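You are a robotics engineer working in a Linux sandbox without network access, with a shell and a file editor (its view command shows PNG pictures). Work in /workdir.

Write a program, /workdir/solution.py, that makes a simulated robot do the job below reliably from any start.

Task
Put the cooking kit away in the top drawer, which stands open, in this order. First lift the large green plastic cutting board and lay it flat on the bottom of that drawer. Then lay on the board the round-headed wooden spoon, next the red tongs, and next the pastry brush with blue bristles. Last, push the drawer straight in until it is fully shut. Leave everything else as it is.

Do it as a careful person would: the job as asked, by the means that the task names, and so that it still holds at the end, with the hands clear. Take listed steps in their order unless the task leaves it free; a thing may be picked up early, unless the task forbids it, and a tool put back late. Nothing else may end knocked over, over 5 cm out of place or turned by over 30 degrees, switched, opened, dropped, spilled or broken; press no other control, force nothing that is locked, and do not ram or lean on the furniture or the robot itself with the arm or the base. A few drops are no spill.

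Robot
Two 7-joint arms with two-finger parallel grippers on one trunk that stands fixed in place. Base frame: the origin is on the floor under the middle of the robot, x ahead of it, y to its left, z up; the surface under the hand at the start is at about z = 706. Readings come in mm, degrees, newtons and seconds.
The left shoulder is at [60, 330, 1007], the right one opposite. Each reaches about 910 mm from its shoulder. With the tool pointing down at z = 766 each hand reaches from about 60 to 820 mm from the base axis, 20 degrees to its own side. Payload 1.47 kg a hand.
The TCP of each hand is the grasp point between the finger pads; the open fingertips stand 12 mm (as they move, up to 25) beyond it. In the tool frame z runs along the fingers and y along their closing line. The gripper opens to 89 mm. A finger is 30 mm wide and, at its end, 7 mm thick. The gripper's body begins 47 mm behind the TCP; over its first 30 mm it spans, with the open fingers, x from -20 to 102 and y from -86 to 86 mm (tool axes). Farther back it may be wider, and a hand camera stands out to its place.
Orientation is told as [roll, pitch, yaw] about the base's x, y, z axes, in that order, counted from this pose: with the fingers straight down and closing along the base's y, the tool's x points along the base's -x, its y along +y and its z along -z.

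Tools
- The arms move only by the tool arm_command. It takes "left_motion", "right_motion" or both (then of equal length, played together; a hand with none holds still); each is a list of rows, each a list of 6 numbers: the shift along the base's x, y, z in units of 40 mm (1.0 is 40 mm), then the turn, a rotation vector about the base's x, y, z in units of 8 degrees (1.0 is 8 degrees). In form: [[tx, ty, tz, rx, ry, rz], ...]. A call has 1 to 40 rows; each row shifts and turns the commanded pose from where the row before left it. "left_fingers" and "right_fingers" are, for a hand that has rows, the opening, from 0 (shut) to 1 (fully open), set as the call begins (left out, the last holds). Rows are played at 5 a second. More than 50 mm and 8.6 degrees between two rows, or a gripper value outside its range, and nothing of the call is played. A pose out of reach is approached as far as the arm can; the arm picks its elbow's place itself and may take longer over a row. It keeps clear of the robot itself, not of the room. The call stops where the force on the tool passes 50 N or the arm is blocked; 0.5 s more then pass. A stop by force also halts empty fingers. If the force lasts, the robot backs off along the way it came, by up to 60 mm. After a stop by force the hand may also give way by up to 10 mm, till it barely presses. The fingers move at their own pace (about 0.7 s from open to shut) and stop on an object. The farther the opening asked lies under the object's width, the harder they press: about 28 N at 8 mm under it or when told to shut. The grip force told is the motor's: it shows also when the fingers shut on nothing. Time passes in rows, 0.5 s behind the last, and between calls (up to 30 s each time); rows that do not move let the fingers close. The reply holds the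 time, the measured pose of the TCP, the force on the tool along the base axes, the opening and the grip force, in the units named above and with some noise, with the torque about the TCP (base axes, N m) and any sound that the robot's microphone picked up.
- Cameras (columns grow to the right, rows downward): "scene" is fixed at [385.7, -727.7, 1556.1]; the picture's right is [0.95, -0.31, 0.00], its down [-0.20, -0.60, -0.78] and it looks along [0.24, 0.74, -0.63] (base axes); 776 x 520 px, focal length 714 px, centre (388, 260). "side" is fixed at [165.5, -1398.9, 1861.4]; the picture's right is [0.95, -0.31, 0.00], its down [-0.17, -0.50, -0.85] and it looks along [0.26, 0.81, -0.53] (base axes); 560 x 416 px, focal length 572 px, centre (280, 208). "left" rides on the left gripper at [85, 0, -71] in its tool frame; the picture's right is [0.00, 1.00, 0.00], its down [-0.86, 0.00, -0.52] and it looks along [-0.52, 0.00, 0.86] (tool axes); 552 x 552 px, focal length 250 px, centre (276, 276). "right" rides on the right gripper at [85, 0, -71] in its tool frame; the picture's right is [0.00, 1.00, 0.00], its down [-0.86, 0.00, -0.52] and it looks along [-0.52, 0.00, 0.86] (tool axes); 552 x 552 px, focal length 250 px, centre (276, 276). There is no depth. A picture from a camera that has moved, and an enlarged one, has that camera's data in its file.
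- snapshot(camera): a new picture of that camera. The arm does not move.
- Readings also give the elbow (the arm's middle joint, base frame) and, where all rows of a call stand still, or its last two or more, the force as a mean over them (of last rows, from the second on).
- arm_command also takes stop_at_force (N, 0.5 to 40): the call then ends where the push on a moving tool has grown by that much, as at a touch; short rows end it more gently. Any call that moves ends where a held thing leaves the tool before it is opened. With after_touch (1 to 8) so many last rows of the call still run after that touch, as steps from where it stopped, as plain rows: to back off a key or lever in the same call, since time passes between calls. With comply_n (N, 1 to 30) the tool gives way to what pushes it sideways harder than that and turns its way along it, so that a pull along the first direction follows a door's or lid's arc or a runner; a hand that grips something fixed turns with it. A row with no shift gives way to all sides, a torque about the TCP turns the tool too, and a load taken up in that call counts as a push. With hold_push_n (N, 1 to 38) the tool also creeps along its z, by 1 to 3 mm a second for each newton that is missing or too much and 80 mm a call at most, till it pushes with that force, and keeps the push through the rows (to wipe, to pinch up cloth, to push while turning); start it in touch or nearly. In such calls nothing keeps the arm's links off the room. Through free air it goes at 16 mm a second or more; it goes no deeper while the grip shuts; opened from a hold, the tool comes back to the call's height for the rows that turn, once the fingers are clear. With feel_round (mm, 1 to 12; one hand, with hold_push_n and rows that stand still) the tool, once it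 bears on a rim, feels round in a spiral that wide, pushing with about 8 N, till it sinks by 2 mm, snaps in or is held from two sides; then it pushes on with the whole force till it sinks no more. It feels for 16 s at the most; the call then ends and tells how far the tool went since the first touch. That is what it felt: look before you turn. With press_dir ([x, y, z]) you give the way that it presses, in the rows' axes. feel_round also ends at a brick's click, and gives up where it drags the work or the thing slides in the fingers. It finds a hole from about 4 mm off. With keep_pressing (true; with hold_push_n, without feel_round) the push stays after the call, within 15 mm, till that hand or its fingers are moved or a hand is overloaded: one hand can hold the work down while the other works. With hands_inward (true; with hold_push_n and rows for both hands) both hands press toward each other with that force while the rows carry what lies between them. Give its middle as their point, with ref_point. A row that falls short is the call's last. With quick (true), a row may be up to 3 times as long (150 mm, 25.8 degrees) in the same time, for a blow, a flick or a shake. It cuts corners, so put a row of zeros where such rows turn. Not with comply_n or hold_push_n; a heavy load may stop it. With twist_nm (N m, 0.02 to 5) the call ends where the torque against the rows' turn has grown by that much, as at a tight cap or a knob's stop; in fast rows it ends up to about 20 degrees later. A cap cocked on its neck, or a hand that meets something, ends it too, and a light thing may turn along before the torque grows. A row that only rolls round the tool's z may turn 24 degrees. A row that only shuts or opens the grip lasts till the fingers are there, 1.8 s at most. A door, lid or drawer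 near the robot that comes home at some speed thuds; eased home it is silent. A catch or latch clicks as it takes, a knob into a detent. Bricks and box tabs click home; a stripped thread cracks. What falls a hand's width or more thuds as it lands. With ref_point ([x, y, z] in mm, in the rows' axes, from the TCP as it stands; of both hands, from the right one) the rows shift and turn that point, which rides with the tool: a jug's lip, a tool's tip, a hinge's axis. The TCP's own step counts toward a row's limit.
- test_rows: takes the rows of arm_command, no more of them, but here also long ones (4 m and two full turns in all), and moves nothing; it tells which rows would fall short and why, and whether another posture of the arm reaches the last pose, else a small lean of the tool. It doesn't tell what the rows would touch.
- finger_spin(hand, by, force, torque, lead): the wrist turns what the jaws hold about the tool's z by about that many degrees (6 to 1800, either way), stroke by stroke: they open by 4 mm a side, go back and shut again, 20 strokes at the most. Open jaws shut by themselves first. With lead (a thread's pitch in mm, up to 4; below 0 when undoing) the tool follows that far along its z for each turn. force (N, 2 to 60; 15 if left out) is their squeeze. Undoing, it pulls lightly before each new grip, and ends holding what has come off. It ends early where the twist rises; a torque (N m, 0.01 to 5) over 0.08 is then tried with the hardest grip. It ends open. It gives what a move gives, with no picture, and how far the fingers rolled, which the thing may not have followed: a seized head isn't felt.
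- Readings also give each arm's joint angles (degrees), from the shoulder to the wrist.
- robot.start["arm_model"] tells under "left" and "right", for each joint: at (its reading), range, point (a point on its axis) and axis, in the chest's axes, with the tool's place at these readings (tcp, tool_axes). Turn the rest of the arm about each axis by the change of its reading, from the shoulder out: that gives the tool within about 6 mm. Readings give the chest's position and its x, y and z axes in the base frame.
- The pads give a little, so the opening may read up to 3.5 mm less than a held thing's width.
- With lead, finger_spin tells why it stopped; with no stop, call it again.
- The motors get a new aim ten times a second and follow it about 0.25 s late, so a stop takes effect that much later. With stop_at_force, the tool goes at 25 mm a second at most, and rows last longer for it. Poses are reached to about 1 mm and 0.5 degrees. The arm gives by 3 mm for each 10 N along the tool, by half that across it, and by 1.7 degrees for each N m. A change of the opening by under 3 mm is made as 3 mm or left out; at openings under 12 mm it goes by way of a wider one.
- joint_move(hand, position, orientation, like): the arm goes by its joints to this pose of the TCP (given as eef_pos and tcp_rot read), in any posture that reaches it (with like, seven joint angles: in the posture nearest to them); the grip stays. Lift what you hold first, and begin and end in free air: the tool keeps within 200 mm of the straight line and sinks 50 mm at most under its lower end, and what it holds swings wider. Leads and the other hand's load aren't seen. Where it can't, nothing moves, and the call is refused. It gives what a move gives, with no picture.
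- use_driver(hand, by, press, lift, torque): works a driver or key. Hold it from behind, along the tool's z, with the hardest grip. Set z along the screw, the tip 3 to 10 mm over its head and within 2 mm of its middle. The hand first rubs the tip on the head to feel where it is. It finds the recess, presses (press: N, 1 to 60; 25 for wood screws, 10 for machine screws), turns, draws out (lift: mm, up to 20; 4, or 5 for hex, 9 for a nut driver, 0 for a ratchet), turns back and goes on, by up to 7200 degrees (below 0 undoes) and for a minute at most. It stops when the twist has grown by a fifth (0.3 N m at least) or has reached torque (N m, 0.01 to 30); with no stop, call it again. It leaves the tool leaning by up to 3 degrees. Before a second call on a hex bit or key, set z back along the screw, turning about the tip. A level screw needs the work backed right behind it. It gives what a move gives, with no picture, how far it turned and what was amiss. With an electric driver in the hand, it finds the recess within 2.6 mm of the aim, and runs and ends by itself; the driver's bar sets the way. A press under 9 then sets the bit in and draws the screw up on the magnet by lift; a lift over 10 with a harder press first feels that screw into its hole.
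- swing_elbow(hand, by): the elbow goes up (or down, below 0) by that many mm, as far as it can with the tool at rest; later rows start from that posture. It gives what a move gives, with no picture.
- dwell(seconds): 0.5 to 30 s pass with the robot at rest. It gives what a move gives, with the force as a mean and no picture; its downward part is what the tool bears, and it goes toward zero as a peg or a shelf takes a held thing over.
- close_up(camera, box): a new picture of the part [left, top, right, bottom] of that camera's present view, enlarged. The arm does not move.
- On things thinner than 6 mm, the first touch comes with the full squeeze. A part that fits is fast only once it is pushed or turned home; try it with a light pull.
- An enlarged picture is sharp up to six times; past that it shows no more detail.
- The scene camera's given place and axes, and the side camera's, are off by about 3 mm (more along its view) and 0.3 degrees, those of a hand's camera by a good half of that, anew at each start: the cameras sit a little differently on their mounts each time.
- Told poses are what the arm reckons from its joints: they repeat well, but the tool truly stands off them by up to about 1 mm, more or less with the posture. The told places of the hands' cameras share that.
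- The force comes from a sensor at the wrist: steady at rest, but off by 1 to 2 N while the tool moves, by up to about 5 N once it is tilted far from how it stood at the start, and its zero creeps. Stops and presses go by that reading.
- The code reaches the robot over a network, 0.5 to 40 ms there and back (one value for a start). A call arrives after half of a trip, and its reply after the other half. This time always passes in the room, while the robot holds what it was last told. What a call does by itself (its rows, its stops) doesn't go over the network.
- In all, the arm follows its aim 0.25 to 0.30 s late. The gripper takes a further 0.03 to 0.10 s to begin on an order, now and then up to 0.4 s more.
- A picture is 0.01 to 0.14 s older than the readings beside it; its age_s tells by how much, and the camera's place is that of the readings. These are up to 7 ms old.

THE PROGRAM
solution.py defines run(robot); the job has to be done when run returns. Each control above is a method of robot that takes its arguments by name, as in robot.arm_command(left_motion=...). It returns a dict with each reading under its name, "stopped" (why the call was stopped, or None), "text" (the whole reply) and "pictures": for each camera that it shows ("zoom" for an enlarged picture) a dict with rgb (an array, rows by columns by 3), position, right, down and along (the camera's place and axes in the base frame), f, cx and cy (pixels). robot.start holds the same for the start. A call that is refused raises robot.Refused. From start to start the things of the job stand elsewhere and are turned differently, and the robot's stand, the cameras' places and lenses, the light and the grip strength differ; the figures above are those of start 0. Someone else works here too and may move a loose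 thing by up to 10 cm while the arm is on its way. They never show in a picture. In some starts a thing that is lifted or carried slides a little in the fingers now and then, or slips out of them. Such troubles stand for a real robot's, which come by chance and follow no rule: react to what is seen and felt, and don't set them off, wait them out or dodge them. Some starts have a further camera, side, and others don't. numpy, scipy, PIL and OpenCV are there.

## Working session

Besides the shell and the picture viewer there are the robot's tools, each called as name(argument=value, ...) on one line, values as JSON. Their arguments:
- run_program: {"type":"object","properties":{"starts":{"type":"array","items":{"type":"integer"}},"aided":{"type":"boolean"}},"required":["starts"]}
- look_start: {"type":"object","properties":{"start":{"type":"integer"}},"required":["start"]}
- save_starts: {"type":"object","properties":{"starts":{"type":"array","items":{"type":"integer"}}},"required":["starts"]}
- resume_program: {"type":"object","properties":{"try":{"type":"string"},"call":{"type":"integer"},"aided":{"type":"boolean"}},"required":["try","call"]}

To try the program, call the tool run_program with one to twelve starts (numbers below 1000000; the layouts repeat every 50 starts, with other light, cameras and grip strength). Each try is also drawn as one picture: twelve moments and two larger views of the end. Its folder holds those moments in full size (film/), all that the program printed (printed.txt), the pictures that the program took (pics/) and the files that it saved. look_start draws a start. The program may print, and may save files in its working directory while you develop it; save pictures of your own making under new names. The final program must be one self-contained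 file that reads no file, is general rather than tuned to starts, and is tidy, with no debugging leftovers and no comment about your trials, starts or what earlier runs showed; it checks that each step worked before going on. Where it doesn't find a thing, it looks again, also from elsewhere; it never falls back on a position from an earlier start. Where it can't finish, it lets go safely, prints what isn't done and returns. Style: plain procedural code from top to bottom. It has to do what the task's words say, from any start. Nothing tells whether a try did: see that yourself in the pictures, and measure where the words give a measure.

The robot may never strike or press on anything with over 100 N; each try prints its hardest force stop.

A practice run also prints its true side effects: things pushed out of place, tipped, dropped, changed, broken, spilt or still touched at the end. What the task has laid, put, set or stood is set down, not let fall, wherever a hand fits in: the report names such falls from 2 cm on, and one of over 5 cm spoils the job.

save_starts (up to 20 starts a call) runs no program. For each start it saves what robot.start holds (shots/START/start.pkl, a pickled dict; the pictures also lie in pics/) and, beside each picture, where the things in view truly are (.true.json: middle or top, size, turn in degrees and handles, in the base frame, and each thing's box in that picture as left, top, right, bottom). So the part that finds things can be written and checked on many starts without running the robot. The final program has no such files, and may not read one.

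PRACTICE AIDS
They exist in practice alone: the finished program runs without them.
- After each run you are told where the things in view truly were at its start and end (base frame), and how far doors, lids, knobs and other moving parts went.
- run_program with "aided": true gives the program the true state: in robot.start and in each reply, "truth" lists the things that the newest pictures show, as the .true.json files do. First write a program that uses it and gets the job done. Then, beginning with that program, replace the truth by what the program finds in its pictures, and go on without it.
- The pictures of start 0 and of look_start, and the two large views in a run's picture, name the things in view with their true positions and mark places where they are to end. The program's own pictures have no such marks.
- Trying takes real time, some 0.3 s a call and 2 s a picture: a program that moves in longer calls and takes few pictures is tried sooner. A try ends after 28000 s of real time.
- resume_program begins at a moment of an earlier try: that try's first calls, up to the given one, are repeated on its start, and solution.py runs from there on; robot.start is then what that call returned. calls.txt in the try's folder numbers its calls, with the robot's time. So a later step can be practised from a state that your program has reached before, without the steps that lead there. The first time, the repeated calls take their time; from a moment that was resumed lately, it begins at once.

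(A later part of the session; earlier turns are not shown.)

```bash
cd /workdir && cat src/30_plan.py src/40_move.py
```

```text
# ---------------------------------------------------------------- poses of the tool

def pose_at(position, axes):
    pose = np.eye(4)
    pose[:3, :3], pose[:3, 3] = axes, position
    return pose


def shifted(pose, by):
    return pose_at(pose[:3, 3] + by, pose[:3, :3])


def frame_of(place):
    return pose_at(place[:3], turn("z", place[3]))


def leaning(yaw, tilt, roll=0.0):
    """Tool axes with the fingers tilted from straight down toward yaw, and the camera ahead of and above them."""
    return turn("z", yaw) @ turn("x", roll) @ turn("y", -tilt) @ turn("z", 180) @ FINGERS_DOWN


def spin_between(start, end):
    return Rotation.from_matrix(end[..., :3, :3] @ np.swapaxes(start[..., :3, :3], -1, -2)).as_rotvec()


def between(start, end, share):
    pose = start + share * (end - start)
    pose[..., :3, :3] = Rotation.from_rotvec(share * spin_between(start, end)).as_matrix() @ start[..., :3, :3]
    return pose


def gap_between(start, end):
    """The distance and the angle between poses."""
    return (np.linalg.norm(end[..., :3, 3] - start[..., :3, 3], axis=-1),
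            np.degrees(np.linalg.norm(spin_between(start, end), axis=-1)))


def carried(poses, points):
    """Points of the tool's frame in the room, for each pose."""
    return points @ np.swapaxes(poses[..., :3, :3], -1, -2) + poses[..., None, :3, 3]


def tip_reach(opening):
    """How far the fingertips stand beyond the TCP."""
    return np.sqrt(55.0 ** 2 - (opening / 2 - 8.9) ** 2) - 30


# ---------------------------------------------------------------- the arms

def arm_in_room(start, hand, origin, axes):
    model = start["arm_model"][hand]
    chest_axes = np.array(start["chest axes"]) @ axes
    chest = (np.array(start["chest position"]) - origin) @ axes
    joint_axes = np.array(model["axis"]) @ chest_axes
    points = np.array(model["point"]) @ chest_axes + chest
    tool = Rotation.from_matrix((np.array(model["tool_axes"]) @ chest_axes).T).as_matrix()
    return {"at": np.array(model["at"]), "range": np.array(model["range"]), "points": points, "shoulder": points[0],
            "axes": joint_axes / np.linalg.norm(joint_axes, axis=1, keepdims=True), "ahead": chest_axes[0],
            "tool": pose_at(np.array(model["tcp"]) @ chest_axes + chest, tool)}


def arm_at(arm, angles):
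    """For each row of joint angles: a point on each joint's axis, those axes, and the tool's pose."""
    moved = np.tile(np.eye(4), (len(angles), 1, 1))
    points, axes = np.empty((2, len(angles), 7, 3))
    for joint, (point, axis) in enumerate(zip(arm["points"], arm["axes"])):
        points[:, joint] = moved[:, :3, :3] @ point + moved[:, :3, 3]
        axes[:, joint] = moved[:, :3, :3] @ axis
        step = Rotation.from_rotvec(np.outer(angles[:, joint] - arm["at"][joint], axis), degrees=True).as_matrix()
        moved[:, :3, :3] = moved[:, :3, :3] @ step
        moved[:, :3, 3] = points[:, joint] - moved[:, :3, :3] @ point
    return points, axes, moved @ arm["tool"]


def settle(arm, angles, targets, rounds):
    """Joint angles that bring the tool to the targets with the least change, as the arm's own control does."""
    for _ in range(rounds):
        points, axes, tools = arm_at(arm, angles)
        miss = np.hstack([(targets - tools)[:, :3, 3] / 400, spin_between(tools, targets)])
        rates = np.concatenate([np.cross(axes, tools[:, None, :3, 3] - points) / 400, axes], axis=2)
        step = (rates @ np.linalg.solve(np.swapaxes(rates, 1, 2) @ rates + 3e-4 * np.eye(6), miss[..., None]))[..., 0]
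        angles = angles + np.degrees(step) / np.maximum(np.abs(step).max(axis=1, keepdims=True) / 0.5, 1)
    return angles


def postures(arm, targets):
    """For each target, a few different sets of joint angles that may reach it."""
    kinds = np.array([(-swivel, 15, swivel, 95, *wrist, 0) for swivel in (-40, 0, 40)
                      for wrist in ((-75, 50), (75, 50), (0, -35))], float)
    targets = np.repeat(targets, len(kinds), axis=0)
    angles = np.resize(kinds, (len(targets), 7))
    wrists = targets[:, :3, 3] - WRIST_BEHIND * targets[:, :3, 2] - arm["shoulder"]
    mirror = arm["axes"][0, 2]
    angles[:, 0] += mirror * wrap(bearing(wrists) - bearing(arm["ahead"]))
    rest = np.swapaxes(arm_at(arm, angles)[2][:, :3, :3], 1, 2) @ targets[:, :3, :3]
    angles[:, 6] = mirror * np.degrees(np.arctan2(rest[:, 1, 0] - rest[:, 0, 1], rest[:, 0, 0] + rest[:, 1, 1]))
    angles = wrap(settle(arm, angles, targets, 14))
    return angles.reshape(-1, len(kinds), 7)


@functools.cache
def hand_balls(opening):
    """Balls (x, y, z, radius) in the tool's frame that fill the gripper; the first twelve are its fingers."""
    tip = tip_reach(opening)
    finger = [(x, 3.5, tip - back, 5) for x in (-10, 10) for back in (5, 19)] + [(0, 6, tip - 36, 11), (0, 18, tip - 54, 13)]
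    balls = [(x, side * (opening / 2 + y), z, r) for x, y, z, r in finger + [(0, 30, tip - 72, 13)] for side in (-1, 1)]
    balls += [(0, side * 25, z, 30) for side in (-1, 1) for z in (-80, -120)]
    return np.array(balls + [(0, 0, -170, 46), (0, 0, -210, 46), (0, 0, -250, 50), (-35, 0, -105, 24),
                             (-35, 0, -135, 24), (90, 0, -85, 28), (55, 0, -125, 22)])


def link_balls(points):
    """Balls that fill the arm from above its shoulder to its wrist."""
    elbow, wrist = points[:, 3], points[:, 5]
    centres = [(points[:, 0] + points[:, 2]) / 2, points[:, 2], elbow, (2 * elbow + wrist) / 3, (elbow + 2 * wrist) / 3,
               wrist, points[:, 6]]
    return np.stack(centres, axis=1), np.array([62, 62, 62, 58, 52, 55, 52])


def box_clearance(points, boxes):
    """Each point's distance from the nearest of the boxes (low corner, high corner); below 0 inside one."""
    nearest = np.full(points.shape[:-1], np.inf)
    coordinates = np.ascontiguousarray(np.moveaxis(points, -1, 0))
    for low, high in boxes:
        outside = [np.maximum(a - c, c - b) for c, a, b in zip(coordinates, low, high)]
        distance = np.sqrt(sum(np.maximum(o, 0) ** 2 for o in outside)) + np.minimum(np.maximum.reduce(outside), 0)
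        nearest = np.minimum(nearest, distance)
    return nearest


def ball_clearance(points, balls):
    return (cdist(points.reshape(-1, 3), balls[:, :3]) - balls[:, 3]).min(axis=1).reshape(points.shape[:-1])


# ---------------------------------------------------------------- planning

def counter_boxes(job):
    """The counter, the walls and whatever stands on the counter, with a margin round all but its top."""
    boxes = [((-6, -2000, COUNTER_UNDER_Z - 6), (2000, COUNTER_END_V, COUNTER_Z - 1)),
             ((SHUT_U - 6, -2000, 0), (2000, -PANEL_HALF, COUNTER_UNDER_Z))] + list(KEEP_OUT)
    if "pile" in job:
        u, v = job["pile"]
        boxes.append(((u - PILE_HALF - 3, v - PILE_HALF - 3, 0 + COUNTER_Z), (u + PILE_HALF + 3, v + PILE_HALF + 3, PILE_Z)))
    return boxes


def drawer_boxes(job):
    """The open drawer, with a margin round all but its bottom."""
    u, margin = job["panel"], 6
    boxes = [((u - margin, -PANEL_HALF - margin, 0), (u + PANEL_THICK + margin, PANEL_HALF + margin, PANEL_Z + margin)),
             ((u - HANDLE_OUT, -OUTSIDE_HALF, 0), (u + INSIDE_FRONT + margin, OUTSIDE_HALF, RIM_Z + margin)),
             ((u, -OUTSIDE_HALF, 0), (u + INSIDE_BACK, OUTSIDE_HALF, BOTTOM_Z - 1))]
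    for low, high in ((-OUTSIDE_HALF, -INSIDE_HALF), (INSIDE_HALF, OUTSIDE_HALF)):
        boxes.append(((u, low - margin, 0), (u + INSIDE_BACK, high + margin, RIM_Z + margin)))
    return boxes


def body_balls(job, hand):
    """The columns that the arms stand on, and the other arm as it is now."""
    balls = [(*arm["shoulder"][:2], z, 75) for arm in job["arms"].values() for z in range(760, 1050, 70)]
    other = HANDS[hand == "left"]
    points, _, tools = arm_at(job["arms"][other], joint_angles(job, other)[None])
    centres, radii = link_balls(points)
    gripper = hand_balls(FULL_OPEN)
    return np.vstack([balls, np.column_stack([centres[0], radii + 30]),
                      np.column_stack([carried(tools[0], gripper[:, :3]), gripper[:, 3] + 30])])


def strain(job, hand, angles, targets, grippers, boxes, body):
    """What it costs to hold these postures; infinite where one misses its target, a joint's range or free space."""
    arm = job["arms"][hand]
    points, _, tools = arm_at(arm, angles)
    distance, angle = gap_between(tools, targets)
    spare = np.minimum(angles - arm["range"][:, 0], arm["range"][:, 1] - angles)
    spare[:, 3] = np.minimum(spare[:, 3], angles[:, 3] - ELBOW_STRAIGHT)
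    links, link_radii = link_balls(points)
    centres = np.concatenate([links, carried(tools, grippers[..., :3])], axis=1)
    radii = np.hstack([np.tile(link_radii, (len(angles), 1)), grippers[..., 3]])
    room = box_clearance(centres, boxes) - radii
    arm_room = np.minimum(room[:, :7].min(axis=1), (ball_clearance(centres, body) - radii)[:, 4:].min(axis=1))
    allowed = (distance < 2) & (angle < 1) & (spare.min(axis=1) > 8) & (room.min(axis=1) > 0) & (arm_room > 0)
    cost = (np.maximum(30 - spare, 0) ** 2).sum(axis=1) / 30 + np.maximum(50 - arm_room, 0) / 2
    return np.where(allowed, cost, np.inf)


def follow(job, hand, options, boxes):
    """Those of one hand's options whose course the arm can follow, each with its best posture to begin in."""
    arm, body = job["arms"][hand], body_balls(job, hand)
    courses = np.array([option["course"] for option in options])
    if "posture" in options[0]:
        begin = settle(arm, np.array([option["posture"] for option in options]), courses[:, 0], 3)[:, None]
    else:
        begin = postures(arm, courses[:, 0])
    owner = np.repeat(np.arange(len(options)), begin.shape[1])
    begin = begin.reshape(-1, 7)
    grippers = np.array([[hand_balls(w) for w in np.broadcast_to(o["opening"], courses.shape[1])] for o in options])
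    alive, angles = np.arange(len(begin)), begin
    worst = strain(job, hand, angles, courses[owner, 0], grippers[owner, 0], boxes, body)
    for leg in range(courses.shape[1] - 1):
        distance, angle = gap_between(courses[:, leg], courses[:, leg + 1])
        for share in np.linspace(0, 1, int(max(distance.max() / 30, angle.max() / 10)) + 2)[1:]:
            alive, angles, worst = (values[np.isfinite(worst)] for values in (alive, angles, worst))
            if not len(alive):
                return []
            targets = between(courses[owner[alive], leg], courses[owner[alive], leg + 1], share)
            before, angles = angles, settle(arm, angles, targets, 3)
            haste = np.maximum(np.abs(angles - before).max(axis=1) - 14, 0)
            gripper = grippers[owner[alive], leg + 1]
            worst = np.maximum(worst, haste + strain(job, hand, angles, targets, gripper, boxes, body))
    worst = worst + np.abs(begin[alive, 2] - EASY_SWIVEL[hand]) / 30
    best = {owner[row]: (cost, row) for cost, row in sorted(zip(worst, alive), reverse=True) if np.isfinite(cost)}
    return [dict(options[i], posture=begin[row], total=options[i]["cost"] + cost) for i, (cost, row) in best.items()]


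def within_reach(job, option):
    poses = np.array(option["course"])
    wrists = poses[:, :3, 3] - WRIST_BEHIND * poses[:, :3, 2]
    return np.linalg.norm(wrists - job["arms"][option["hand"]]["shoulder"], axis=1).max() < WRIST_REACH


def workable(job, options, boxes, wanted=1):
    """Options that can be followed, best first. Each is a hand, a course of poses, the jaws' opening and a cost."""
    options = sorted((option for option in options if within_reach(job, option)), key=lambda option: option["cost"])
    found = []
    for first in range(0, len(options), 80):
        if len(found) >= wanted and found[wanted - 1]["total"] < options[first]["cost"] + 10:
            break
        for hand in HANDS:
            own = [option for option in options[first:first + 80] if option["hand"] == hand]
            found += follow(job, hand, own, boxes) if own else []
        found.sort(key=lambda option: option["total"])
    return found


# ---------------------------------------------------------------- moving and looking

class Setback(Exception):
    """A step went otherwise than planned and has to be begun again."""


def set_room(job, origin, yaw):
    job["origin"], job["axes"] = origin, turn("z", yaw)
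    job["arms"] = {hand: arm_in_room(job["robot"].start, hand, origin, job["axes"]) for hand in HANDS}


def joint_angles(job, hand):
    return np.array(job["reading"][f"{hand}_joint angles"], float)


def jaw_width(job, hand):
    return job["reading"][f"{hand}_gripper_width"]


def tool_pose(job, hand):
    position = np.array(job["reading"][f"{hand}_eef_pos"]) - job["origin"]
    axes = turn("xyz", job["reading"][f"{hand}_tcp_rot"]) @ FINGERS_DOWN
    return pose_at(position @ job["axes"], job["axes"].T @ axes)


def move(job, hand, poses, opening=None, pace=40.0, touch=None):
    """Goes straight from pose to pose, pace mm a row. Tells whether a push of touch newtons ended it."""
    rows = []
    for start, end in zip([tool_pose(job, hand)] + poses, poses):
        distance, angle = gap_between(start, end)
        count = int(max(distance / pace, angle / np.clip(pace / 5, 2, 7))) + 1
        shift, spin = job["axes"] @ (end - start)[:3, 3], job["axes"] @ np.degrees(spin_between(start, end))
        rows += [[*(shift / count / 40).tolist(), *(spin / count / 8).tolist()]] * count
    extras = {} if opening is None else {f"{hand}_fingers": min(opening / FULL_OPEN, 1.0)}
    if touch:
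        extras["stop_at_force"] = touch
    for first in range(0, len(rows), 40):
        job["reading"] = job["robot"].arm_command(**{f"{hand}_motion": rows[first:first + 40]}, **extras)
        stopped = job["reading"]["stopped"]
        if stopped and touch and "as was asked" in stopped:
            return True
        if stopped:
            raise Setback(stopped)
    distance, angle = gap_between(tool_pose(job, hand), poses[-1])
    if distance > 12 or angle > 6:
        raise Setback(f"the {hand} hand fell short of its aim")
    return False


def set_jaws(job, hand, opening):
    """Opens or shuts the jaws with the arm at rest, and tells their width."""
    job["reading"] = job["robot"].arm_command(**{f"{hand}_motion": [[0.0] * 6] * 4,
                                                 f"{hand}_fingers": min(opening / FULL_OPEN, 1.0)})
    return jaw_width(job, hand)


def aloft(job, hand, pose):
    """The pose raised clear of everything in the room, and drawn in toward the shoulder where it is far out."""
    out = (pose[:3, 3] - job["arms"][hand]["shoulder"]) * [1, 1, 0]
    inward = np.clip(np.linalg.norm(out) - 560, 0, 130) * out / np.linalg.norm(out)
    return shifted(pose, max(CLEAR_Z - pose[2, 3], 0) * UP - inward)


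def rise(job, hand):
    pose = tool_pose(job, hand)
    if pose[2, 3] < CLEAR_Z - 10:
        high = aloft(job, hand, pose)
        clear = shifted(pose, max(COUNTER_Z + 90 - pose[2, 3], 30) * UP + 0.1 * (high - pose)[:3, 3] * [1, 1, 0])
        move(job, hand, [clear, high])


def travel(job, plan):
    """Brings the plan's hand, through free air, to the first pose of its course in the planned posture."""
    hand, pose = plan["hand"], plan["course"][0]
    rise(job, hand)
    angles = Rotation.from_matrix(job["axes"] @ pose[:3, :3] @ FINGERS_DOWN).as_euler("xyz", degrees=True)
    job["reading"] = job["robot"].joint_move(hand=hand, position=(job["axes"] @ pose[:3, 3] + job["origin"]).tolist(),
                                             orientation=angles.tolist(), like=plan["posture"].tolist())
    if job["reading"]["stopped"]:
        raise Setback(job["reading"]["stopped"])


def park(job, hand):
    """Holds the hand high up before its own shoulder, with its camera over the room ahead."""
    arm, side = job["arms"][hand], 1 if hand == "left" else -1
    yaw = bearing(arm["ahead"])
    pose = pose_at(arm["shoulder"] + turn("z", yaw) @ [270, side * 60, 230], leaning(yaw - side * 10, 35))
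    if gap_between(tool_pose(job, hand), pose)[0] > 20:
        start = settle(arm, np.array([[-10.0, -55, -8, 125, 8, 78, -25]]), pose[None], 14)[0]
        travel(job, {"hand": hand, "course": [pose], "posture": start})
    if jaw_width(job, hand) < FULL_OPEN - 5:
        set_jaws(job, hand, FULL_OPEN)


def take_turn(job, plan):
    """Clears the other hand away and brings the plan's hand to the first pose of its course."""
    park(job, HANDS[plan["hand"] == "left"])
    travel(job, plan)


def prepared(job, camera, picture):
    return dict(in_frame(picture, job["origin"], job["axes"]), layers=colour_layers(picture, camera in HANDS))


def look(job, cameras):
    return [prepared(job, camera, job["robot"].snapshot(camera=camera)["pictures"][camera]) for camera in cameras]


def surroundings(job):
    return counter_boxes(job) + drawer_boxes(job)


def look_at(job, target):
    """Takes a hand's camera over a point of the room, and gives its picture and the scene camera's."""
    options = []
    for hand, tilt, aside, back in itertools.product(HANDS, (15, 30, 45, 60), (0, -25, 25), (0, 100)):
        out = target - job["arms"][hand]["shoulder"]
        axes = leaning(bearing(out) + aside, tilt)
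        along = axes @ CAMERA_ALONG
        camera = target - along * (CLEAR_Z + 105 - target[2]) / -along[2] - back * heading(bearing(out))
        options.append({"hand": hand, "course": [pose_at(camera - axes @ CAMERA_AT, axes)], "opening": FULL_OPEN,
                        "cost": abs(tilt - 35) / 2 + abs(aside) / 5 + back / 8 + np.linalg.norm(out) / 50})
    plans = workable(job, options, surroundings(job))
    if not plans:
        return look(job, job["fixed cameras"])
    take_turn(job, plans[0])
    if jaw_width(job, plans[0]["hand"]) < FULL_OPEN - 5:
        set_jaws(job, plans[0]["hand"], FULL_OPEN)
    return look(job, [plans[0]["hand"], "scene"])
```

```bash
cd /workdir && cat src/50_steps.py src/60_utensils.py src/70_run.py
```

```text
# ---------------------------------------------------------------- keeping track of things

def find_drawer(job):
    """Sets the room frame by the open drawer, looking from ever more places till it is plain to see."""
    robot = job["robot"]
    pictures = [robot.start["pictures"][camera] for camera in (*HANDS, "scene")]
    for hand in HANDS:
        park(job, hand)
    for swing in (0, 35, -35):
        for hand in HANDS if swing else ():
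            pose = tool_pose(job, hand)
            move(job, hand, [pose_at(pose[:3, 3], leaning(swing, 35))])
        pictures += [robot.snapshot(camera=camera)["pictures"][camera] for camera in (*HANDS, "scene")]
        room = find_room([in_frame(picture, np.zeros(3), np.eye(3)) for picture in pictures])
        if room:
            origin, yaw, job["panel"] = room
            set_room(job, origin, yaw)
            return True
    return False


def supports(job, name):
    """Where a thing may lie: each level, with the low and high corner of the area for its middle."""
    drawer = (job["panel"] + INSIDE_FRONT, -INSIDE_HALF), (40, INSIDE_HALF)
    if name == "board":
        return [(PILE_Z, (0, -200), (420, COUNTER_END_V)), (BOTTOM_Z, *drawer)]
    levels = [(COUNTER_Z, (-20, -420), (550, COUNTER_END_V)), (BOTTOM_Z + BOARD_THICK, *drawer)]
    if "pile" in job:
        levels.append((PILE_Z, job["pile"] - PILE_HALF, job["pile"] + PILE_HALF))
    return levels


def survey(job, pictures):
    """Notes the place of each thing that the pictures show well, and gives the names of those."""
    seen = []
    for name in ("board", *UTENSILS):
        place, share = fit_thing(pictures, name, supports(job, name))
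        if share > WELL_SEEN:
            job["places"][name] = place
            seen.append(name)
    return seen


def find(job, name):
    """A thing's present place: by the fixed cameras, else by a hand's, taken over one spot after another."""
    spots = [job["places"][name][:3]] if name in job["places"] else []
    spots += [(150, -120, COUNTER_Z), (-170, 0, BOTTOM_Z), (330, -60, COUNTER_Z), (150, 150, COUNTER_Z)]
    if name in survey(job, look(job, job["fixed cameras"])):
        return job["places"][name]
    for spot in spots:
        if name in survey(job, look_at(job, np.array(spot, float))):
            return job["places"][name]
    raise Setback(f"the {name} is nowhere to be seen")


def utensil_boxes(job, but=None):
    """Small boxes that fill the utensils where they were last seen."""
    points = [placed(outline(name)[::3], place) for name, place in job["places"].items() if name not in ("board", but)]
    return [(point - [7, 7, 30], point + [7, 7, 7]) for point in np.vstack(points)] if points else []


# ---------------------------------------------------------------- the board

def board_option(job, hand, side, along, end_u, end_v):
    """A course that takes the board by its near edge and leaves that edge at end_u, end_v on the drawer's bottom."""
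    place = job["places"]["board"]
    facing = wrap(place[3] + 90, 180)
    ahead, left = heading(facing), heading(facing + 90)
    edge = place[:3] - BOARD_WIDE / 2 * ahead + along * left + (BOARD_THICK / 2 - 2) * UP

    def level(yaw, pitch):
        return leaning(yaw, 90 - pitch) @ turn("z", 90 * side)

    def by_far_edge(u, v, z, pitch):
        axes = level(0, pitch)
        return pose_at([u, v + along, z] - (BOARD_WIDE - BOARD_BITE) * axes[:, 2], axes)

    def by_lower_tip(u, z, pitch):
        axes = level(0, pitch)
        upward = np.cross(axes[:, 2], [0, 1, 0])
        tip = np.array([u, end_v + along, z])
        return pose_at(tip - tip_reach(BOARD_LET_GO) * axes[:, 2] + (BOARD_LET_GO / 2 + 7) * upward, axes)

    ready, nip = (pose_at(edge + by * ahead + rise * UP, level(facing, 4)) for by, rise in ((-60, 4), (2, 0)))
    course = [aloft(job, hand, pose_at(edge - 110 * ahead, level(facing, 30))), ready, nip,
              pose_at(edge + 2 * ahead + 40 * UP, level(facing, 1)),
              by_far_edge(170, (2 * edge[1] + end_v) / 3 - along * 2 / 3, PILE_Z + 35, 6),
              by_far_edge(60, (edge[1] + 2 * end_v) / 3 - along / 3, PILE_Z + 15, 16),
              by_far_edge(end_u + 190, end_v, COUNTER_Z + 35, 30),
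              by_far_edge(end_u + 192, end_v, BOTTOM_Z + 45, 40), by_far_edge(end_u + 192, end_v, BOTTOM_Z - 15, 40),
              by_lower_tip(end_u, BOTTOM_Z + 12, 40), by_lower_tip(end_u, BOTTOM_Z + 4, 62),
              by_lower_tip(end_u - 12, BOTTOM_Z + 60, 62)]
    course.append(aloft(job, hand, course[-1]))
    return {"hand": hand, "course": course, "opening": [BOARD_OPEN] * 3 + [BOARD_THICK] * 6 + [BOARD_LET_GO] * 4,
            "cost": abs(along) + abs(end_u + 262) + abs(end_v) / 4, "choice": (hand, side, along, end_u, end_v)}


def grip_board(job, hand, ready, nip):
    """Nips the little that overhangs the pile, draws the board out by it, and grips it again deeply."""
    ahead = heading(bearing(nip[:3, 2]))
    flat = pose_at(nip[:3, 3], Rotation.from_rotvec(-3 * np.cross(UP, ahead), degrees=True).as_matrix() @ nip[:3, :3])
    move(job, hand, [ready])
    if move(job, hand, [nip], pace=8, touch=5):
        move(job, hand, [ready], pace=20)
        raise Setback("the fingers met something before the board's edge")
    move(job, hand, [shifted(flat, UP)], opening=0, pace=2)
    if abs(set_jaws(job, hand, 0) - BOARD_THICK) > 5:
        set_jaws(job, hand, BOARD_OPEN)
        move(job, hand, [ready], pace=20)
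        raise Setback("the fingers didn't close on the board")
    move(job, hand, [shifted(flat, (2 - BOARD_BITE) * ahead + 2 * UP)], pace=7)
    move(job, hand, [shifted(nip, (2 - BOARD_BITE) * ahead - UP)], opening=BOARD_OPEN, pace=1)
    move(job, hand, [shifted(nip, -UP)], pace=8, touch=6)
    move(job, hand, [flat], opening=0, pace=2)
    if abs(set_jaws(job, hand, 0) - BOARD_THICK) > 5:
        set_jaws(job, hand, BOARD_OPEN)
        move(job, hand, [shifted(ready, -BOARD_BITE * ahead)], pace=20)
        raise Setback("the fingers didn't close on the board")


def board_is_in(job):
    corners = placed(outline("board"), job["places"]["board"])
    return corners[:, 2].max() < RIM_Z and np.abs(corners[:, 1]).max() < INSIDE_HALF + 5


def stow_board(job):
    place = find(job, "board")
    job.setdefault("pile", place[:2])
    if "board" not in survey(job, look_at(job, place[:3] - [60, 0, 0])):
        raise Setback("the board isn't where it seemed to be")
    if board_is_in(job):
        return True
    choices = itertools.product(HANDS, (1, -1), (0, -15, 15, -30, 30), (-262, -250, -238), (0, -35, 35))
    boxes = surroundings(job) + utensil_boxes(job)
    plans = workable(job, [board_option(job, *choice) for choice in choices], boxes)
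    if not plans:
        raise Setback("neither arm can take the board where it lies")
    hand = plans[0]["hand"]
    _, ready, nip, lifted, *way, touch, low, tipped, out, high = plans[0]["course"]
    take_turn(job, plans[0])
    move(job, hand, [ready], opening=BOARD_OPEN, pace=25)
    grip_board(job, hand, ready, nip)
    move(job, hand, [lifted], pace=7)
    move(job, hand, way, pace=18)
    move(job, hand, [touch], pace=5, touch=2.5)
    pose = tool_pose(job, hand)
    back, upward = -pose[:3, 2], np.cross(pose[:3, 2], [0, 1, 0])
    move(job, hand, [shifted(pose, 5 * upward)], opening=22, pace=1.5)
    move(job, hand, [shifted(pose, 22 * upward + 20 * back)], opening=BOARD_LET_GO, pace=6)
    move(job, hand, [low], pace=9)
    move(job, hand, [tipped], pace=10)
    move(job, hand, [out, high], pace=25)
    return False


# ---------------------------------------------------------------- the utensils

def half_width(name, low, high):
    """The greatest half width of a thing between two points of its length."""
    points = outline(name)
    return np.abs(points[(points[:, 0] > low) & (points[:, 0] < high), 1]).max(initial=0) + 2


def grip_options(job, name, hands):
    """Ways to take a utensil from above: the hand leans along it, and the fingertips just clear what it lies on."""
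    place, (first, last, balance) = job["places"][name], GRIP_RANGE[name]
    options = []
    for x in np.arange(first, last + 1, 15.0):
        width = 2 * half_width(name, x - 22, x + 22)
        opening = min(width + 16, FULL_OPEN)
        for hand, end, tilt in itertools.product(hands, (0, 180), (0, 15, 30, 40, 50, 60)):
            axes = leaning(place[3] + end, tilt)
            lowest = placed(np.array([x, 0, 1.5]), place)
            grip = pose_at(lowest - axes @ [-15 if tilt else 0, 0, tip_reach(12)], axes)
            hover = shifted(grip, 75 * UP - tilt / 3 * heading(place[3] + end))
            options.append({"hand": hand, "course": [aloft(job, hand, hover), hover, grip], "opening": opening,
                            "cost": abs(x - balance) / 4 + abs(tilt - 15) / 5, "x": x})
    return options


def finger_room(job, name, option):
    """How far the open hand, about to grip, stays from the other utensils."""
    balls = hand_balls(option["opening"])
    clearance = box_clearance(carried(option["course"][2], balls[:, :3]), utensil_boxes(job, but=name))
    return (clearance - balls[:, 3]).min() + 5


def slots(job, name):
    """The places on the board that are meant for this utensil, with a cost for each."""
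    board = job["places"]["board"]
    facing = wrap(board[3] + 90, 180)
    return [(np.array([*(board[:3] + (SLOT[name] - inward) * heading(facing) + along * heading(facing + 90)
                         + BOARD_THICK * UP), facing + end]), inward + abs(along) / 5)
            for end in (-90, 90) for inward in (0, 12) for along in (0, -25, 25)]


def stages(job, name, hand):
    """Free places on the counter that are nearer to this hand's shoulder than the utensil is now."""
    place, shoulder = job["places"][name], job["arms"][hand]["shoulder"]
    boxes = counter_boxes(job)[1:] + utensil_boxes(job, but=name)
    points, found = outline(name), []
    for u, v, swing in itertools.product(range(70, 330, 30), range(-240, 200, 30), (0, -15, 15, -35, 35, -60, 60, -90, 90)):
        stage = np.array([u, v, COUNTER_Z, place[3] + swing])
        gain = np.linalg.norm(place[:2] - shoulder[:2]) - np.linalg.norm(stage[:2] - shoulder[:2])
        if gain > 40 and placed(points, stage)[:, 0].min() > -40:
            askew = abs(wrap(stage[3] - bearing(stage[:3] - shoulder), 180))
            found.append((stage, (askew + abs(swing) / 3) / 5 - min(gain, 200) / 5))
    room = box_clearance(np.array([placed(points, stage) for stage, _ in found]), boxes).min(axis=1) if found else []
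    return sorted((stage for stage, free in zip(found, room) if free > 18), key=lambda stage: stage[1])[:10]


def carry_options(job, name, grip, goals, lifts):
    """A grip's course carried on to each goal, at each height from which the utensil clears all on its way."""
    place, pose = job["places"][name], grip["course"][2]
    hold = np.linalg.inv(frame_of(place)) @ pose
    load = carried(np.linalg.inv(hold), outline(name)[::3])
    boxes, options = surroundings(job), []
    for (goal, cost), lift in itertools.product(goals, lifts):
        down = frame_of(goal) @ hold
        rise = max(place[2], goal[2]) + lift - place[2]
        lifted = shifted(pose, rise * UP)
        above = shifted(down, (lifted - down)[2, 3] * UP)
        gate = between(lifted, above, 0.5)
        if goal[2] < RIM_Z < place[2]:
            gate = shifted(lifted, [min(place[0], 30) - place[0], np.clip(place[1], -130, 130) - place[1], 0])
        way = [between(a, b, share) for a, b in ((lifted, gate), (gate, above), (above, down))
               for share in np.linspace(0, 0.95, 8)]
        if box_clearance(carried(np.array(way), load), boxes).min() > 0:
            course = grip["course"] + [lifted, gate, above, down, shifted(above, 40 * UP)]
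            options.append(dict(grip, course=course, cost=grip["total"] + cost + lift / 10, goal=goal))
    return options


def plan_carry(job, name, hand=None):
    """The best way to lay a utensil on the board, else nearer by; with a hand given, from where that hand stands."""
    options = grip_options(job, name, [hand] if hand else HANDS)
    for option in options:
        option["cost"] += 6 * max(4 - finger_room(job, name, option), 0)
        if hand:
            option["course"][0], option["posture"] = tool_pose(job, hand), joint_angles(job, hand)
            distance, angle = gap_between(*option["course"][:2])
            option["cost"] += min(distance / 5 + angle, 25)
    boxes = surroundings(job)
    grips = workable(job, options, boxes, wanted=24)[:24]
    if not hand:
        grips = [{key: value for key, value in grip.items() if key != "posture"} for grip in grips]
    goals = slots(job, name)
    plans = workable(job, [o for grip in grips for o in carry_options(job, name, grip, goals, (50, 90, 140))], boxes)
    if not plans:
        goals = {own: stages(job, name, own) for own in {grip["hand"] for grip in grips}}
        options = [o for grip in grips for o in carry_options(job, name, grip, goals[grip["hand"]], (15, 45, 90))]
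        plans = workable(job, options, boxes)
    return plans[0] if plans else None


def hover_over(job, name, plan):
    """Goes over the utensil and looks, till the plan made from that look begins right where the hand is."""
    hand = plan["hand"]
    take_turn(job, plan)
    for _ in range(4):
        move(job, hand, [plan["course"][1]], opening=FULL_OPEN)
        if name not in survey(job, look(job, [hand, "scene"])):
            raise Setback(f"the {name} isn't where it was")
        plan = plan_carry(job, name, hand)
        if not plan:
            break
        if gap_between(*plan["course"][:2])[0] < 25:
            return plan
    raise Setback(f"the {name} can't be taken from here")


def carry(job, name, plan):
    hand = plan["hand"]
    _, hover, grip, lifted, gate, above, down, away = plan["course"]
    move(job, hand, [hover, shifted(grip, 35 * UP)], opening=plan["opening"], pace=15)
    if move(job, hand, [grip], pace=6, touch=3) and (tool_pose(job, hand) - grip)[2, 3] > 3:
        raise Setback(f"the fingers met something above the {name}")
    if set_jaws(job, hand, 0) < 5:
        set_jaws(job, hand, plan["opening"])
        raise Setback(f"the fingers missed the {name}")
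    move(job, hand, [lifted], pace=12)
    move(job, hand, [gate, above, shifted(down, 15 * UP)], pace=25)
    move(job, hand, [shifted(down, -0.5 * UP)], pace=4, touch=3)
    set_jaws(job, hand, plan["opening"])
    job["places"][name] = plan["goal"]
    move(job, hand, [shifted(down, 35 * UP)], pace=12)
    move(job, hand, [away])


def lies_on_board(job, name):
    points = carried(np.linalg.inv(frame_of(job["places"]["board"])), placed(outline(name), job["places"][name]))
    return bool((np.abs(points) < [BOARD_LONG / 2, BOARD_WIDE / 2, 50]).all())


def stow_utensil(job, name):
    find(job, name)
    plan = plan_carry(job, name)
    if not plan:
        raise Setback(f"neither arm can reach the {name}")
    plan = hover_over(job, name, plan)
    carry(job, name, plan)
    set_jaws(job, plan["hand"], FULL_OPEN)
    if name not in survey(job, look(job, [plan["hand"], "scene"])):
        find(job, name)
    rise(job, plan["hand"])
    return lies_on_board(job, name)


# ---------------------------------------------------------------- the drawer

def shut_option(job, hand, v, yaw, first_tilt):
    """A course on which the shut fingers' tips push the front panel straight in."""
    def by_tip(u, z, tilt):
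        axes = leaning(yaw, tilt)
        return pose_at([u, v, z] - axes @ [15, 0, tip_reach(0)], axes)

    start, z = job["panel"] - 25, PANEL_Z - 26
    course = [by_tip(start, CLEAR_Z, first_tilt), by_tip(start, z, first_tilt), by_tip(min(start + 60, -40), z, first_tilt),
              by_tip(-40, z, 52), by_tip(SHUT_U + 18, z, 52), by_tip(-60, z, 52), by_tip(-130, CLEAR_Z, 45)]
    return {"hand": hand, "course": course, "opening": 0, "cost": abs(v) / 10 + abs(yaw) / 3 + abs(first_tilt - 15) / 5}


def shut_drawer(job):
    choices = itertools.product(HANDS, (0, -60, 60, -130, 130), (0, -20, 20, -40, 40), (15, 0, 30))
    plans = workable(job, [shut_option(job, *choice) for choice in choices], [counter_boxes(job)[0]] + list(KEEP_OUT))
    if not plans:
        raise Setback("neither arm can push the drawer")
    hand = plans[0]["hand"]
    _, before, begun, near, home, back, high = plans[0]["course"]
    take_turn(job, plans[0])
    move(job, hand, [shifted(before, 45 * UP)], opening=0)
    if move(job, hand, [before], pace=6, touch=4):
        job["panel"] -= 25
        raise Setback("the fingers met the drawer's top")
    move(job, hand, [begun], pace=6)
    move(job, hand, [near], pace=14)
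    touched = move(job, hand, [home], pace=4, touch=8)
    job["panel"] = carried(tool_pose(job, hand), np.array([[15, 0, tip_reach(0)]]))[0, 0]
    move(job, hand, [back], pace=15)
    move(job, hand, [high])
    return touched and job["panel"] > SHUT_U - 12


# ---------------------------------------------------------------- the job

def run(robot):
    job = {"robot": robot, "reading": robot.start, "places": {},
           "fixed cameras": [camera for camera in robot.start["pictures"] if camera not in HANDS]}
    set_room(job, np.zeros(3), 0.0)
    steps = [("find the drawer", find_drawer, ()), ("lay the board in the drawer", stow_board, ())]
    steps += [(f"lay the {name} on the board", stow_utensil, (name,)) for name in UTENSILS]
    steps += [("shut the drawer", shut_drawer, ())]
    for number, (task, step, arguments) in enumerate(steps):
        for _ in range(ATTEMPTS):
            try:
                if step(job, *arguments):
                    print(f"Done: {task}.")
                    break
            except (Setback, robot.Refused) as setback:
                print(f"Setback: {setback}.")
                for hand in HANDS:
                    rise(job, hand)
        else:
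            print("Not done: " + "; ".join(task for task, _, _ in steps[number:]) + ".")
            break
    for hand in HANDS:
        park(job, hand)
```

```bash
cd /workdir && cat dev/shim.py dev/fake.py dev/t_plan.py dev/t_all.py dev/t_room.py dev/lay.py
```

```text
# ---- development shim
import builtins
_logf=open('log.txt','w',buffering=1)
def print(*a,**k):
    builtins.print(*a,file=_logf)
    if a and str(a[0]).startswith(('Setback','Not done','!')): builtins.print(*[str(x)[:110] for x in a])
np.set_printoptions(precision=1, suppress=True, linewidth=200)
_N={'board':'plastic board','spoon':'wooden spoon','tongs':'tongs','brush':'pastry brush'}
_truth={}
class _Log:
    def __init__(s,r):
        s._r=r; s.start=r.start; s.Refused=r.Refused; s.n=0
        for t in r.start.get('truth',[]): _truth[t['name']]=t
    def __getattr__(s,k):
        f=getattr(s._r,k)
        def g(**a):
            s.n+=1; r=f(**a)
            if r.get('truth'): 
                for t in r['truth']: _truth[t['name']]=dict(t,n=s.n)
            if 'left_eef_pos' in r and _job.get('arms'):
                h=a.get('hand') or ('left' if 'left_motion' in a else 'right'); j=dict(_job,reading=r); p=tool_pose(j,h)
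                print(f"  [{s.n}] {r['clock']:.0f}s {k[:3]} {h[0]}",p[:3,3],f"t{np.degrees(np.arccos(-p[2,2])):.0f} y{bearing(p[:3,2]+0.01*p[:3,0]):.0f}",'F',np.array(r[h+'_force'])@_job['axes'],'w',r[h+'_gripper_width'],r[h+'_gripper_force'],'q',np.round(r[h+'_joint angles']).astype(int),('like '+str(np.round(a['like']).astype(int))) if 'like' in a else '',(r['stopped'] or '')[:150], r['text'][r['text'].find('sound'):][:80] if 'sound' in r['text'] else '')
            return r
        return g
_job={}
_set_room=set_room
def set_room(job,o,y):
    global _job; _job=job; _set_room(job,o,y)
    t=_truth.get('top linen unit drawer inside')
    if t and 'panel' in job: print('ROOM err',((o-t['top'])@job['axes'])[:2]-[157,0],round(y-t['yaw']-90,2),job['panel'])
_fit=fit_thing
def fit_thing(pictures,name,*a,**k):
    pl,sh=_fit(pictures,name,*a,**k); t=_truth.get(_N.get(name.split()[-1])); e=''
    if t:
        c=(t['centre']-_job['origin'])@_job['axes']; yaw=t['yaw']-bearing(_job['axes'][:,0])
        d=(pl[:3]-c)@turn('z',yaw)+([10,14,0] if name=='tongs' else 0)
        e=f"err {d[:2]} {wrap(pl[3]-yaw,180 if name=='board' else 360):.1f} true {c} tilt {t['tilt']} z {t['foot_top_z']} @{t.get('n')}"
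    print('      see',name,pl,round(sh,2),e); return pl,sh
_plan=plan_carry
def plan_carry(job,name,*a,**k):
    p=_plan(job,name,*a,**k)
    print('   plan',name,p and (p['hand'],float(p['x']),round(np.degrees(np.arccos(-p['course'][2][2,2]))),str(p['goal']),round(p['total'])));return p
_run=run
def run(robot):
    _run(_Log(robot))

def resumed(robot,i,origin,yaw=0.0):
    import pickle
    st=pickle.load(open(f'/workdir/shots/{i}/start.pkl','rb'))
    for k in st:
        if k not in robot.start or k=='pictures': robot.start[k]=st[k]
    job={"robot": robot, "reading": robot.start, "places": {}, "fixed cameras": ['scene','side']}
    set_room(job,np.array([*origin,0.0]),yaw); job['panel']=-439.0
    return job
def tru(job,name,cam='scene',hand=None):
    r=job['robot'].snapshot(camera=cam); t=_truth[_N[name]]
    c=(t['centre']-job['origin'])@job['axes']
    e=''
    if hand: p=tool_pose(job,hand); e=f"in tool {(c-p[:3,3])@p[:3,:3]}"
    print('   TRUE',name,c,'yaw',round(t['yaw']-bearing(job['axes'][:,0]),1),'tilt',t['tilt'],t['foot_top_z'],t.get('n'),e)
def true_place(job,name):
    job['robot'].snapshot(camera='scene'); t=_truth[_N[name]]
    c=(t['centre']-job['origin'])@job['axes']; yaw=t['yaw']-bearing(job['axes'][:,0])
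    if name=='tongs': c=c-turn('z',yaw)@[10,14,0]
    return np.array([c[0],c[1],850 if c[2]>800 else 716.5,yaw])
def true_job(robot):
    job={"robot": robot, "reading": robot.start, "places": {}, "fixed cameras": ['scene']}
    t=_truth['top linen unit drawer inside']; yaw=t['yaw']+90
    set_room(job,np.array([*t['top'][:2],0.])+157*heading(yaw),yaw); job['panel']=-439.0
    job['pile']=np.array([200,109.])
    return job
import sys,time; sys.path.insert(0,'/workdir/dev')
import sol; from sol import *; from tr import *; from wire import W
np.set_printoptions(precision=1,suppress=True,linewidth=170)
N={'board':'plastic board','spoon':'wooden spoon','tongs':'tongs','brush':'pastry brush'}
class Rb: pass
def fake(i):
    s=start(i);o,R=W(i);o=o+R[:,0]*157;T=truth(i);y0=np.degrees(np.arctan2(R[1,0],R[0,0]))
    rb=Rb();rb.start=s;job={'robot':rb,'reading':dict(s),'places':{},'panel':-439.}
    set_room(job,o,y0)
    for n in N:
        t=T[N[n]];c=(t['centre']-o)@R;yaw=t['yaw']-y0
        if n=='tongs': c=c-turn('z',yaw)@[10,14,0]
        job['places'][n]=np.array([c[0],c[1],912 if n=='board' else 850,yaw])
    job['pile']=job['places']['board'][:2].copy()
    def trav(job,plan): job['reading'][plan['hand']+'_joint angles']=plan['posture']
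    sol.travel=trav
    for h in HANDS: park(job,h)
    return job
def why(job,opt,boxes):
    hand=opt['hand'];arm=job['arms'][hand];body=body_balls(job,hand);C=np.array(opt['course']);ws=np.broadcast_to(opt['opening'],len(C))
    for q in (postures(arm,C[:1])[0] if 'posture' not in opt else [opt['posture']]):
        q=q[None];out=[]
        for leg in range(len(C)-1):
            worst=[0,999,999,999,999];inf=['']*5
            for s in np.linspace(0,1,12):
                T=between(C[leg:leg+1],C[leg+1:leg+2],s);q=settle(arm,q,T,3)
                P,_,t=arm_at(arm,q);sp=np.minimum(q-arm['range'][:,0],arm['range'][:,1]-q)[0];sp[3]=min(sp[3],q[0,3]-ELBOW_STRAIGHT)
                L,r=link_balls(P);g=hand_balls(ws[leg+1]);c=np.vstack([L[0],carried(t[0],g[:,:3])]);r=np.r_[r,g[:,3]]
                room=box_clearance(c,boxes)-r;b=(ball_clearance(c,body)-r)[4:]
                d=gap_between(t,T)[0][0]
                if d>2: out.append(f'{leg}:miss{d:.0f}')
                elif sp.min()<8: out.append(f'{leg}:J{sp.argmin()+1}')
                elif room.min()<0: out.append(f'{leg}:box b{room.argmin()} {room.min():.0f} {c[room.argmin()]}')
                elif b.min()<0: out.append(f'{leg}:body b{b.argmin()+4} {b.min():.0f}')
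                else: continue
                break
        print('      ',q[0],out)
from fake import *
for i in map(int,sys.argv[1:]):
    job=fake(i);t=time.time()
    if i==0:
        for h in HANDS: print(job['reading'][h+'_joint angles'])
    ch=itertools.product(HANDS, (1, -1), (0, -15, 15, -30, 30), (-262, -250, -238), (0, -35, 35))
    P=workable(job,[board_option(job,*c) for c in ch],surroundings(job)+utensil_boxes(job))
    print(i,'board',(P[0]['choice'],round(P[0]['total']),P[0]['posture']) if P else None,round(time.time()-t,1))
    job['places']['board']=np.array([-124,0,705.5,90.])
    for n in UTENSILS:
        t=time.time();p=plan_carry(job,n)
        print('   ',n,(p['hand'],p['x'],round(np.degrees(np.arccos(-p['course'][2][2,2]))),p['goal'],round(p['course'][3][2,3]-p['course'][2][2,3]),round(p['total']),p['posture']) if p else None,round(time.time()-t,1))
        if p and p['goal'][2]>800:
            job['places'][n]=p['goal'];p=plan_carry(job,n);print('       then',(p['hand'],p['x'],p['goal']) if p else None)
        job['places'][n]=slots(job,n)[0][0]
    t=time.time();ch=list(itertools.product(HANDS, (0, -60, 60, -130, 130), (0, -20, 20, -40, 40), (15, 0, 30)))
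    P=workable(job, [dict(shut_option(job, *c),c=c) for c in ch], [counter_boxes(job)[0]] + list(KEEP_OUT))
    print('    shut',(P[0]['c'],round(P[0]['total']),P[0]['posture']) if P else None,round(time.time()-t,1))
import sys,time; sys.path.insert(0,'/workdir/dev')
from sol import *; from tr import *; from wire import W
N={'board':'plastic board','spoon':'wooden spoon','tongs':'tongs','brush':'pastry brush'}
for i in range(int(sys.argv[1]),40,2):
    s=start(i);o,R=W(i);o=o+R[:,0]*157;T=truth(i);y0=np.degrees(np.arctan2(R[1,0],R[0,0]))
    P=[]
    for k,p in s['pictures'].items():
        if k!='scene':continue
        p=in_frame(p,o,R);p['layers']=colour_layers(p,k in HANDS);P.append(p)
    D=[into_drawer(p,-439) for p in P]
    out=f'{i:2d} ';t0=time.time()
    for n in N:
        pl,sh=fit_thing(n,[(P,912 if n=='board' else 850,(-30,-420),(540,300)),(D,716.5,(-409,-253),(40,253))],None)
        t=T[N[n]];c=(t['centre']-o)@R;yaw=t['yaw']-y0
        d=(pl[:3]-c)@turn('z',yaw)
        if n=='tongs': d+=[10,14,0]
        out+=f'{n} {d[0]:4.0f} {d[1]:4.0f} {wrap(pl[3]-yaw,180 if n=="board" else 360):4.0f} {sh:.2f} | '
    print(out,round(time.time()-t0,1))
import sys,time; sys.path.insert(0,'/workdir/dev')
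from sol import *; from tr import *; from wire import W
for i in range(40):
    s=start(i);o,R=W(i);o=o+R[:,0]*157
    P=[p for k,p in s['pictures'].items() if k in sys.argv[1:]]
    t=time.time();r=find_room(P)
    print(i,((r[0]-o)@R)[:2].round(1),round(r[1]-np.degrees(np.arctan2(R[1,0],R[0,0])),2),r[2],np.round(r[3:],2),round(time.time()-t,1))
import sys; sys.path.insert(0,'/workdir/dev')
from wire import *
for i in range(40):
    o,R=W(i);o=o+R[:,0]*157;T=truth(i);y0=np.degrees(np.arctan2(R[1,0],R[0,0]));s=start(i)
    print(i,'base',((-o)@R)[:2].round(),round(y0),'side' in s['pictures'],'cam',((s['pictures']['scene']['position']-o)@R).round(),end=' ')
    for n in('wooden spoon','tongs','pastry brush'):
        if n in T: print(n[-5:],((T[n]['centre']-o)@R)[:2].round(),round((T[n]['yaw']-y0+180)%360-180),end=' ')
        else: print(n,'none',end=' ')
    print()
```

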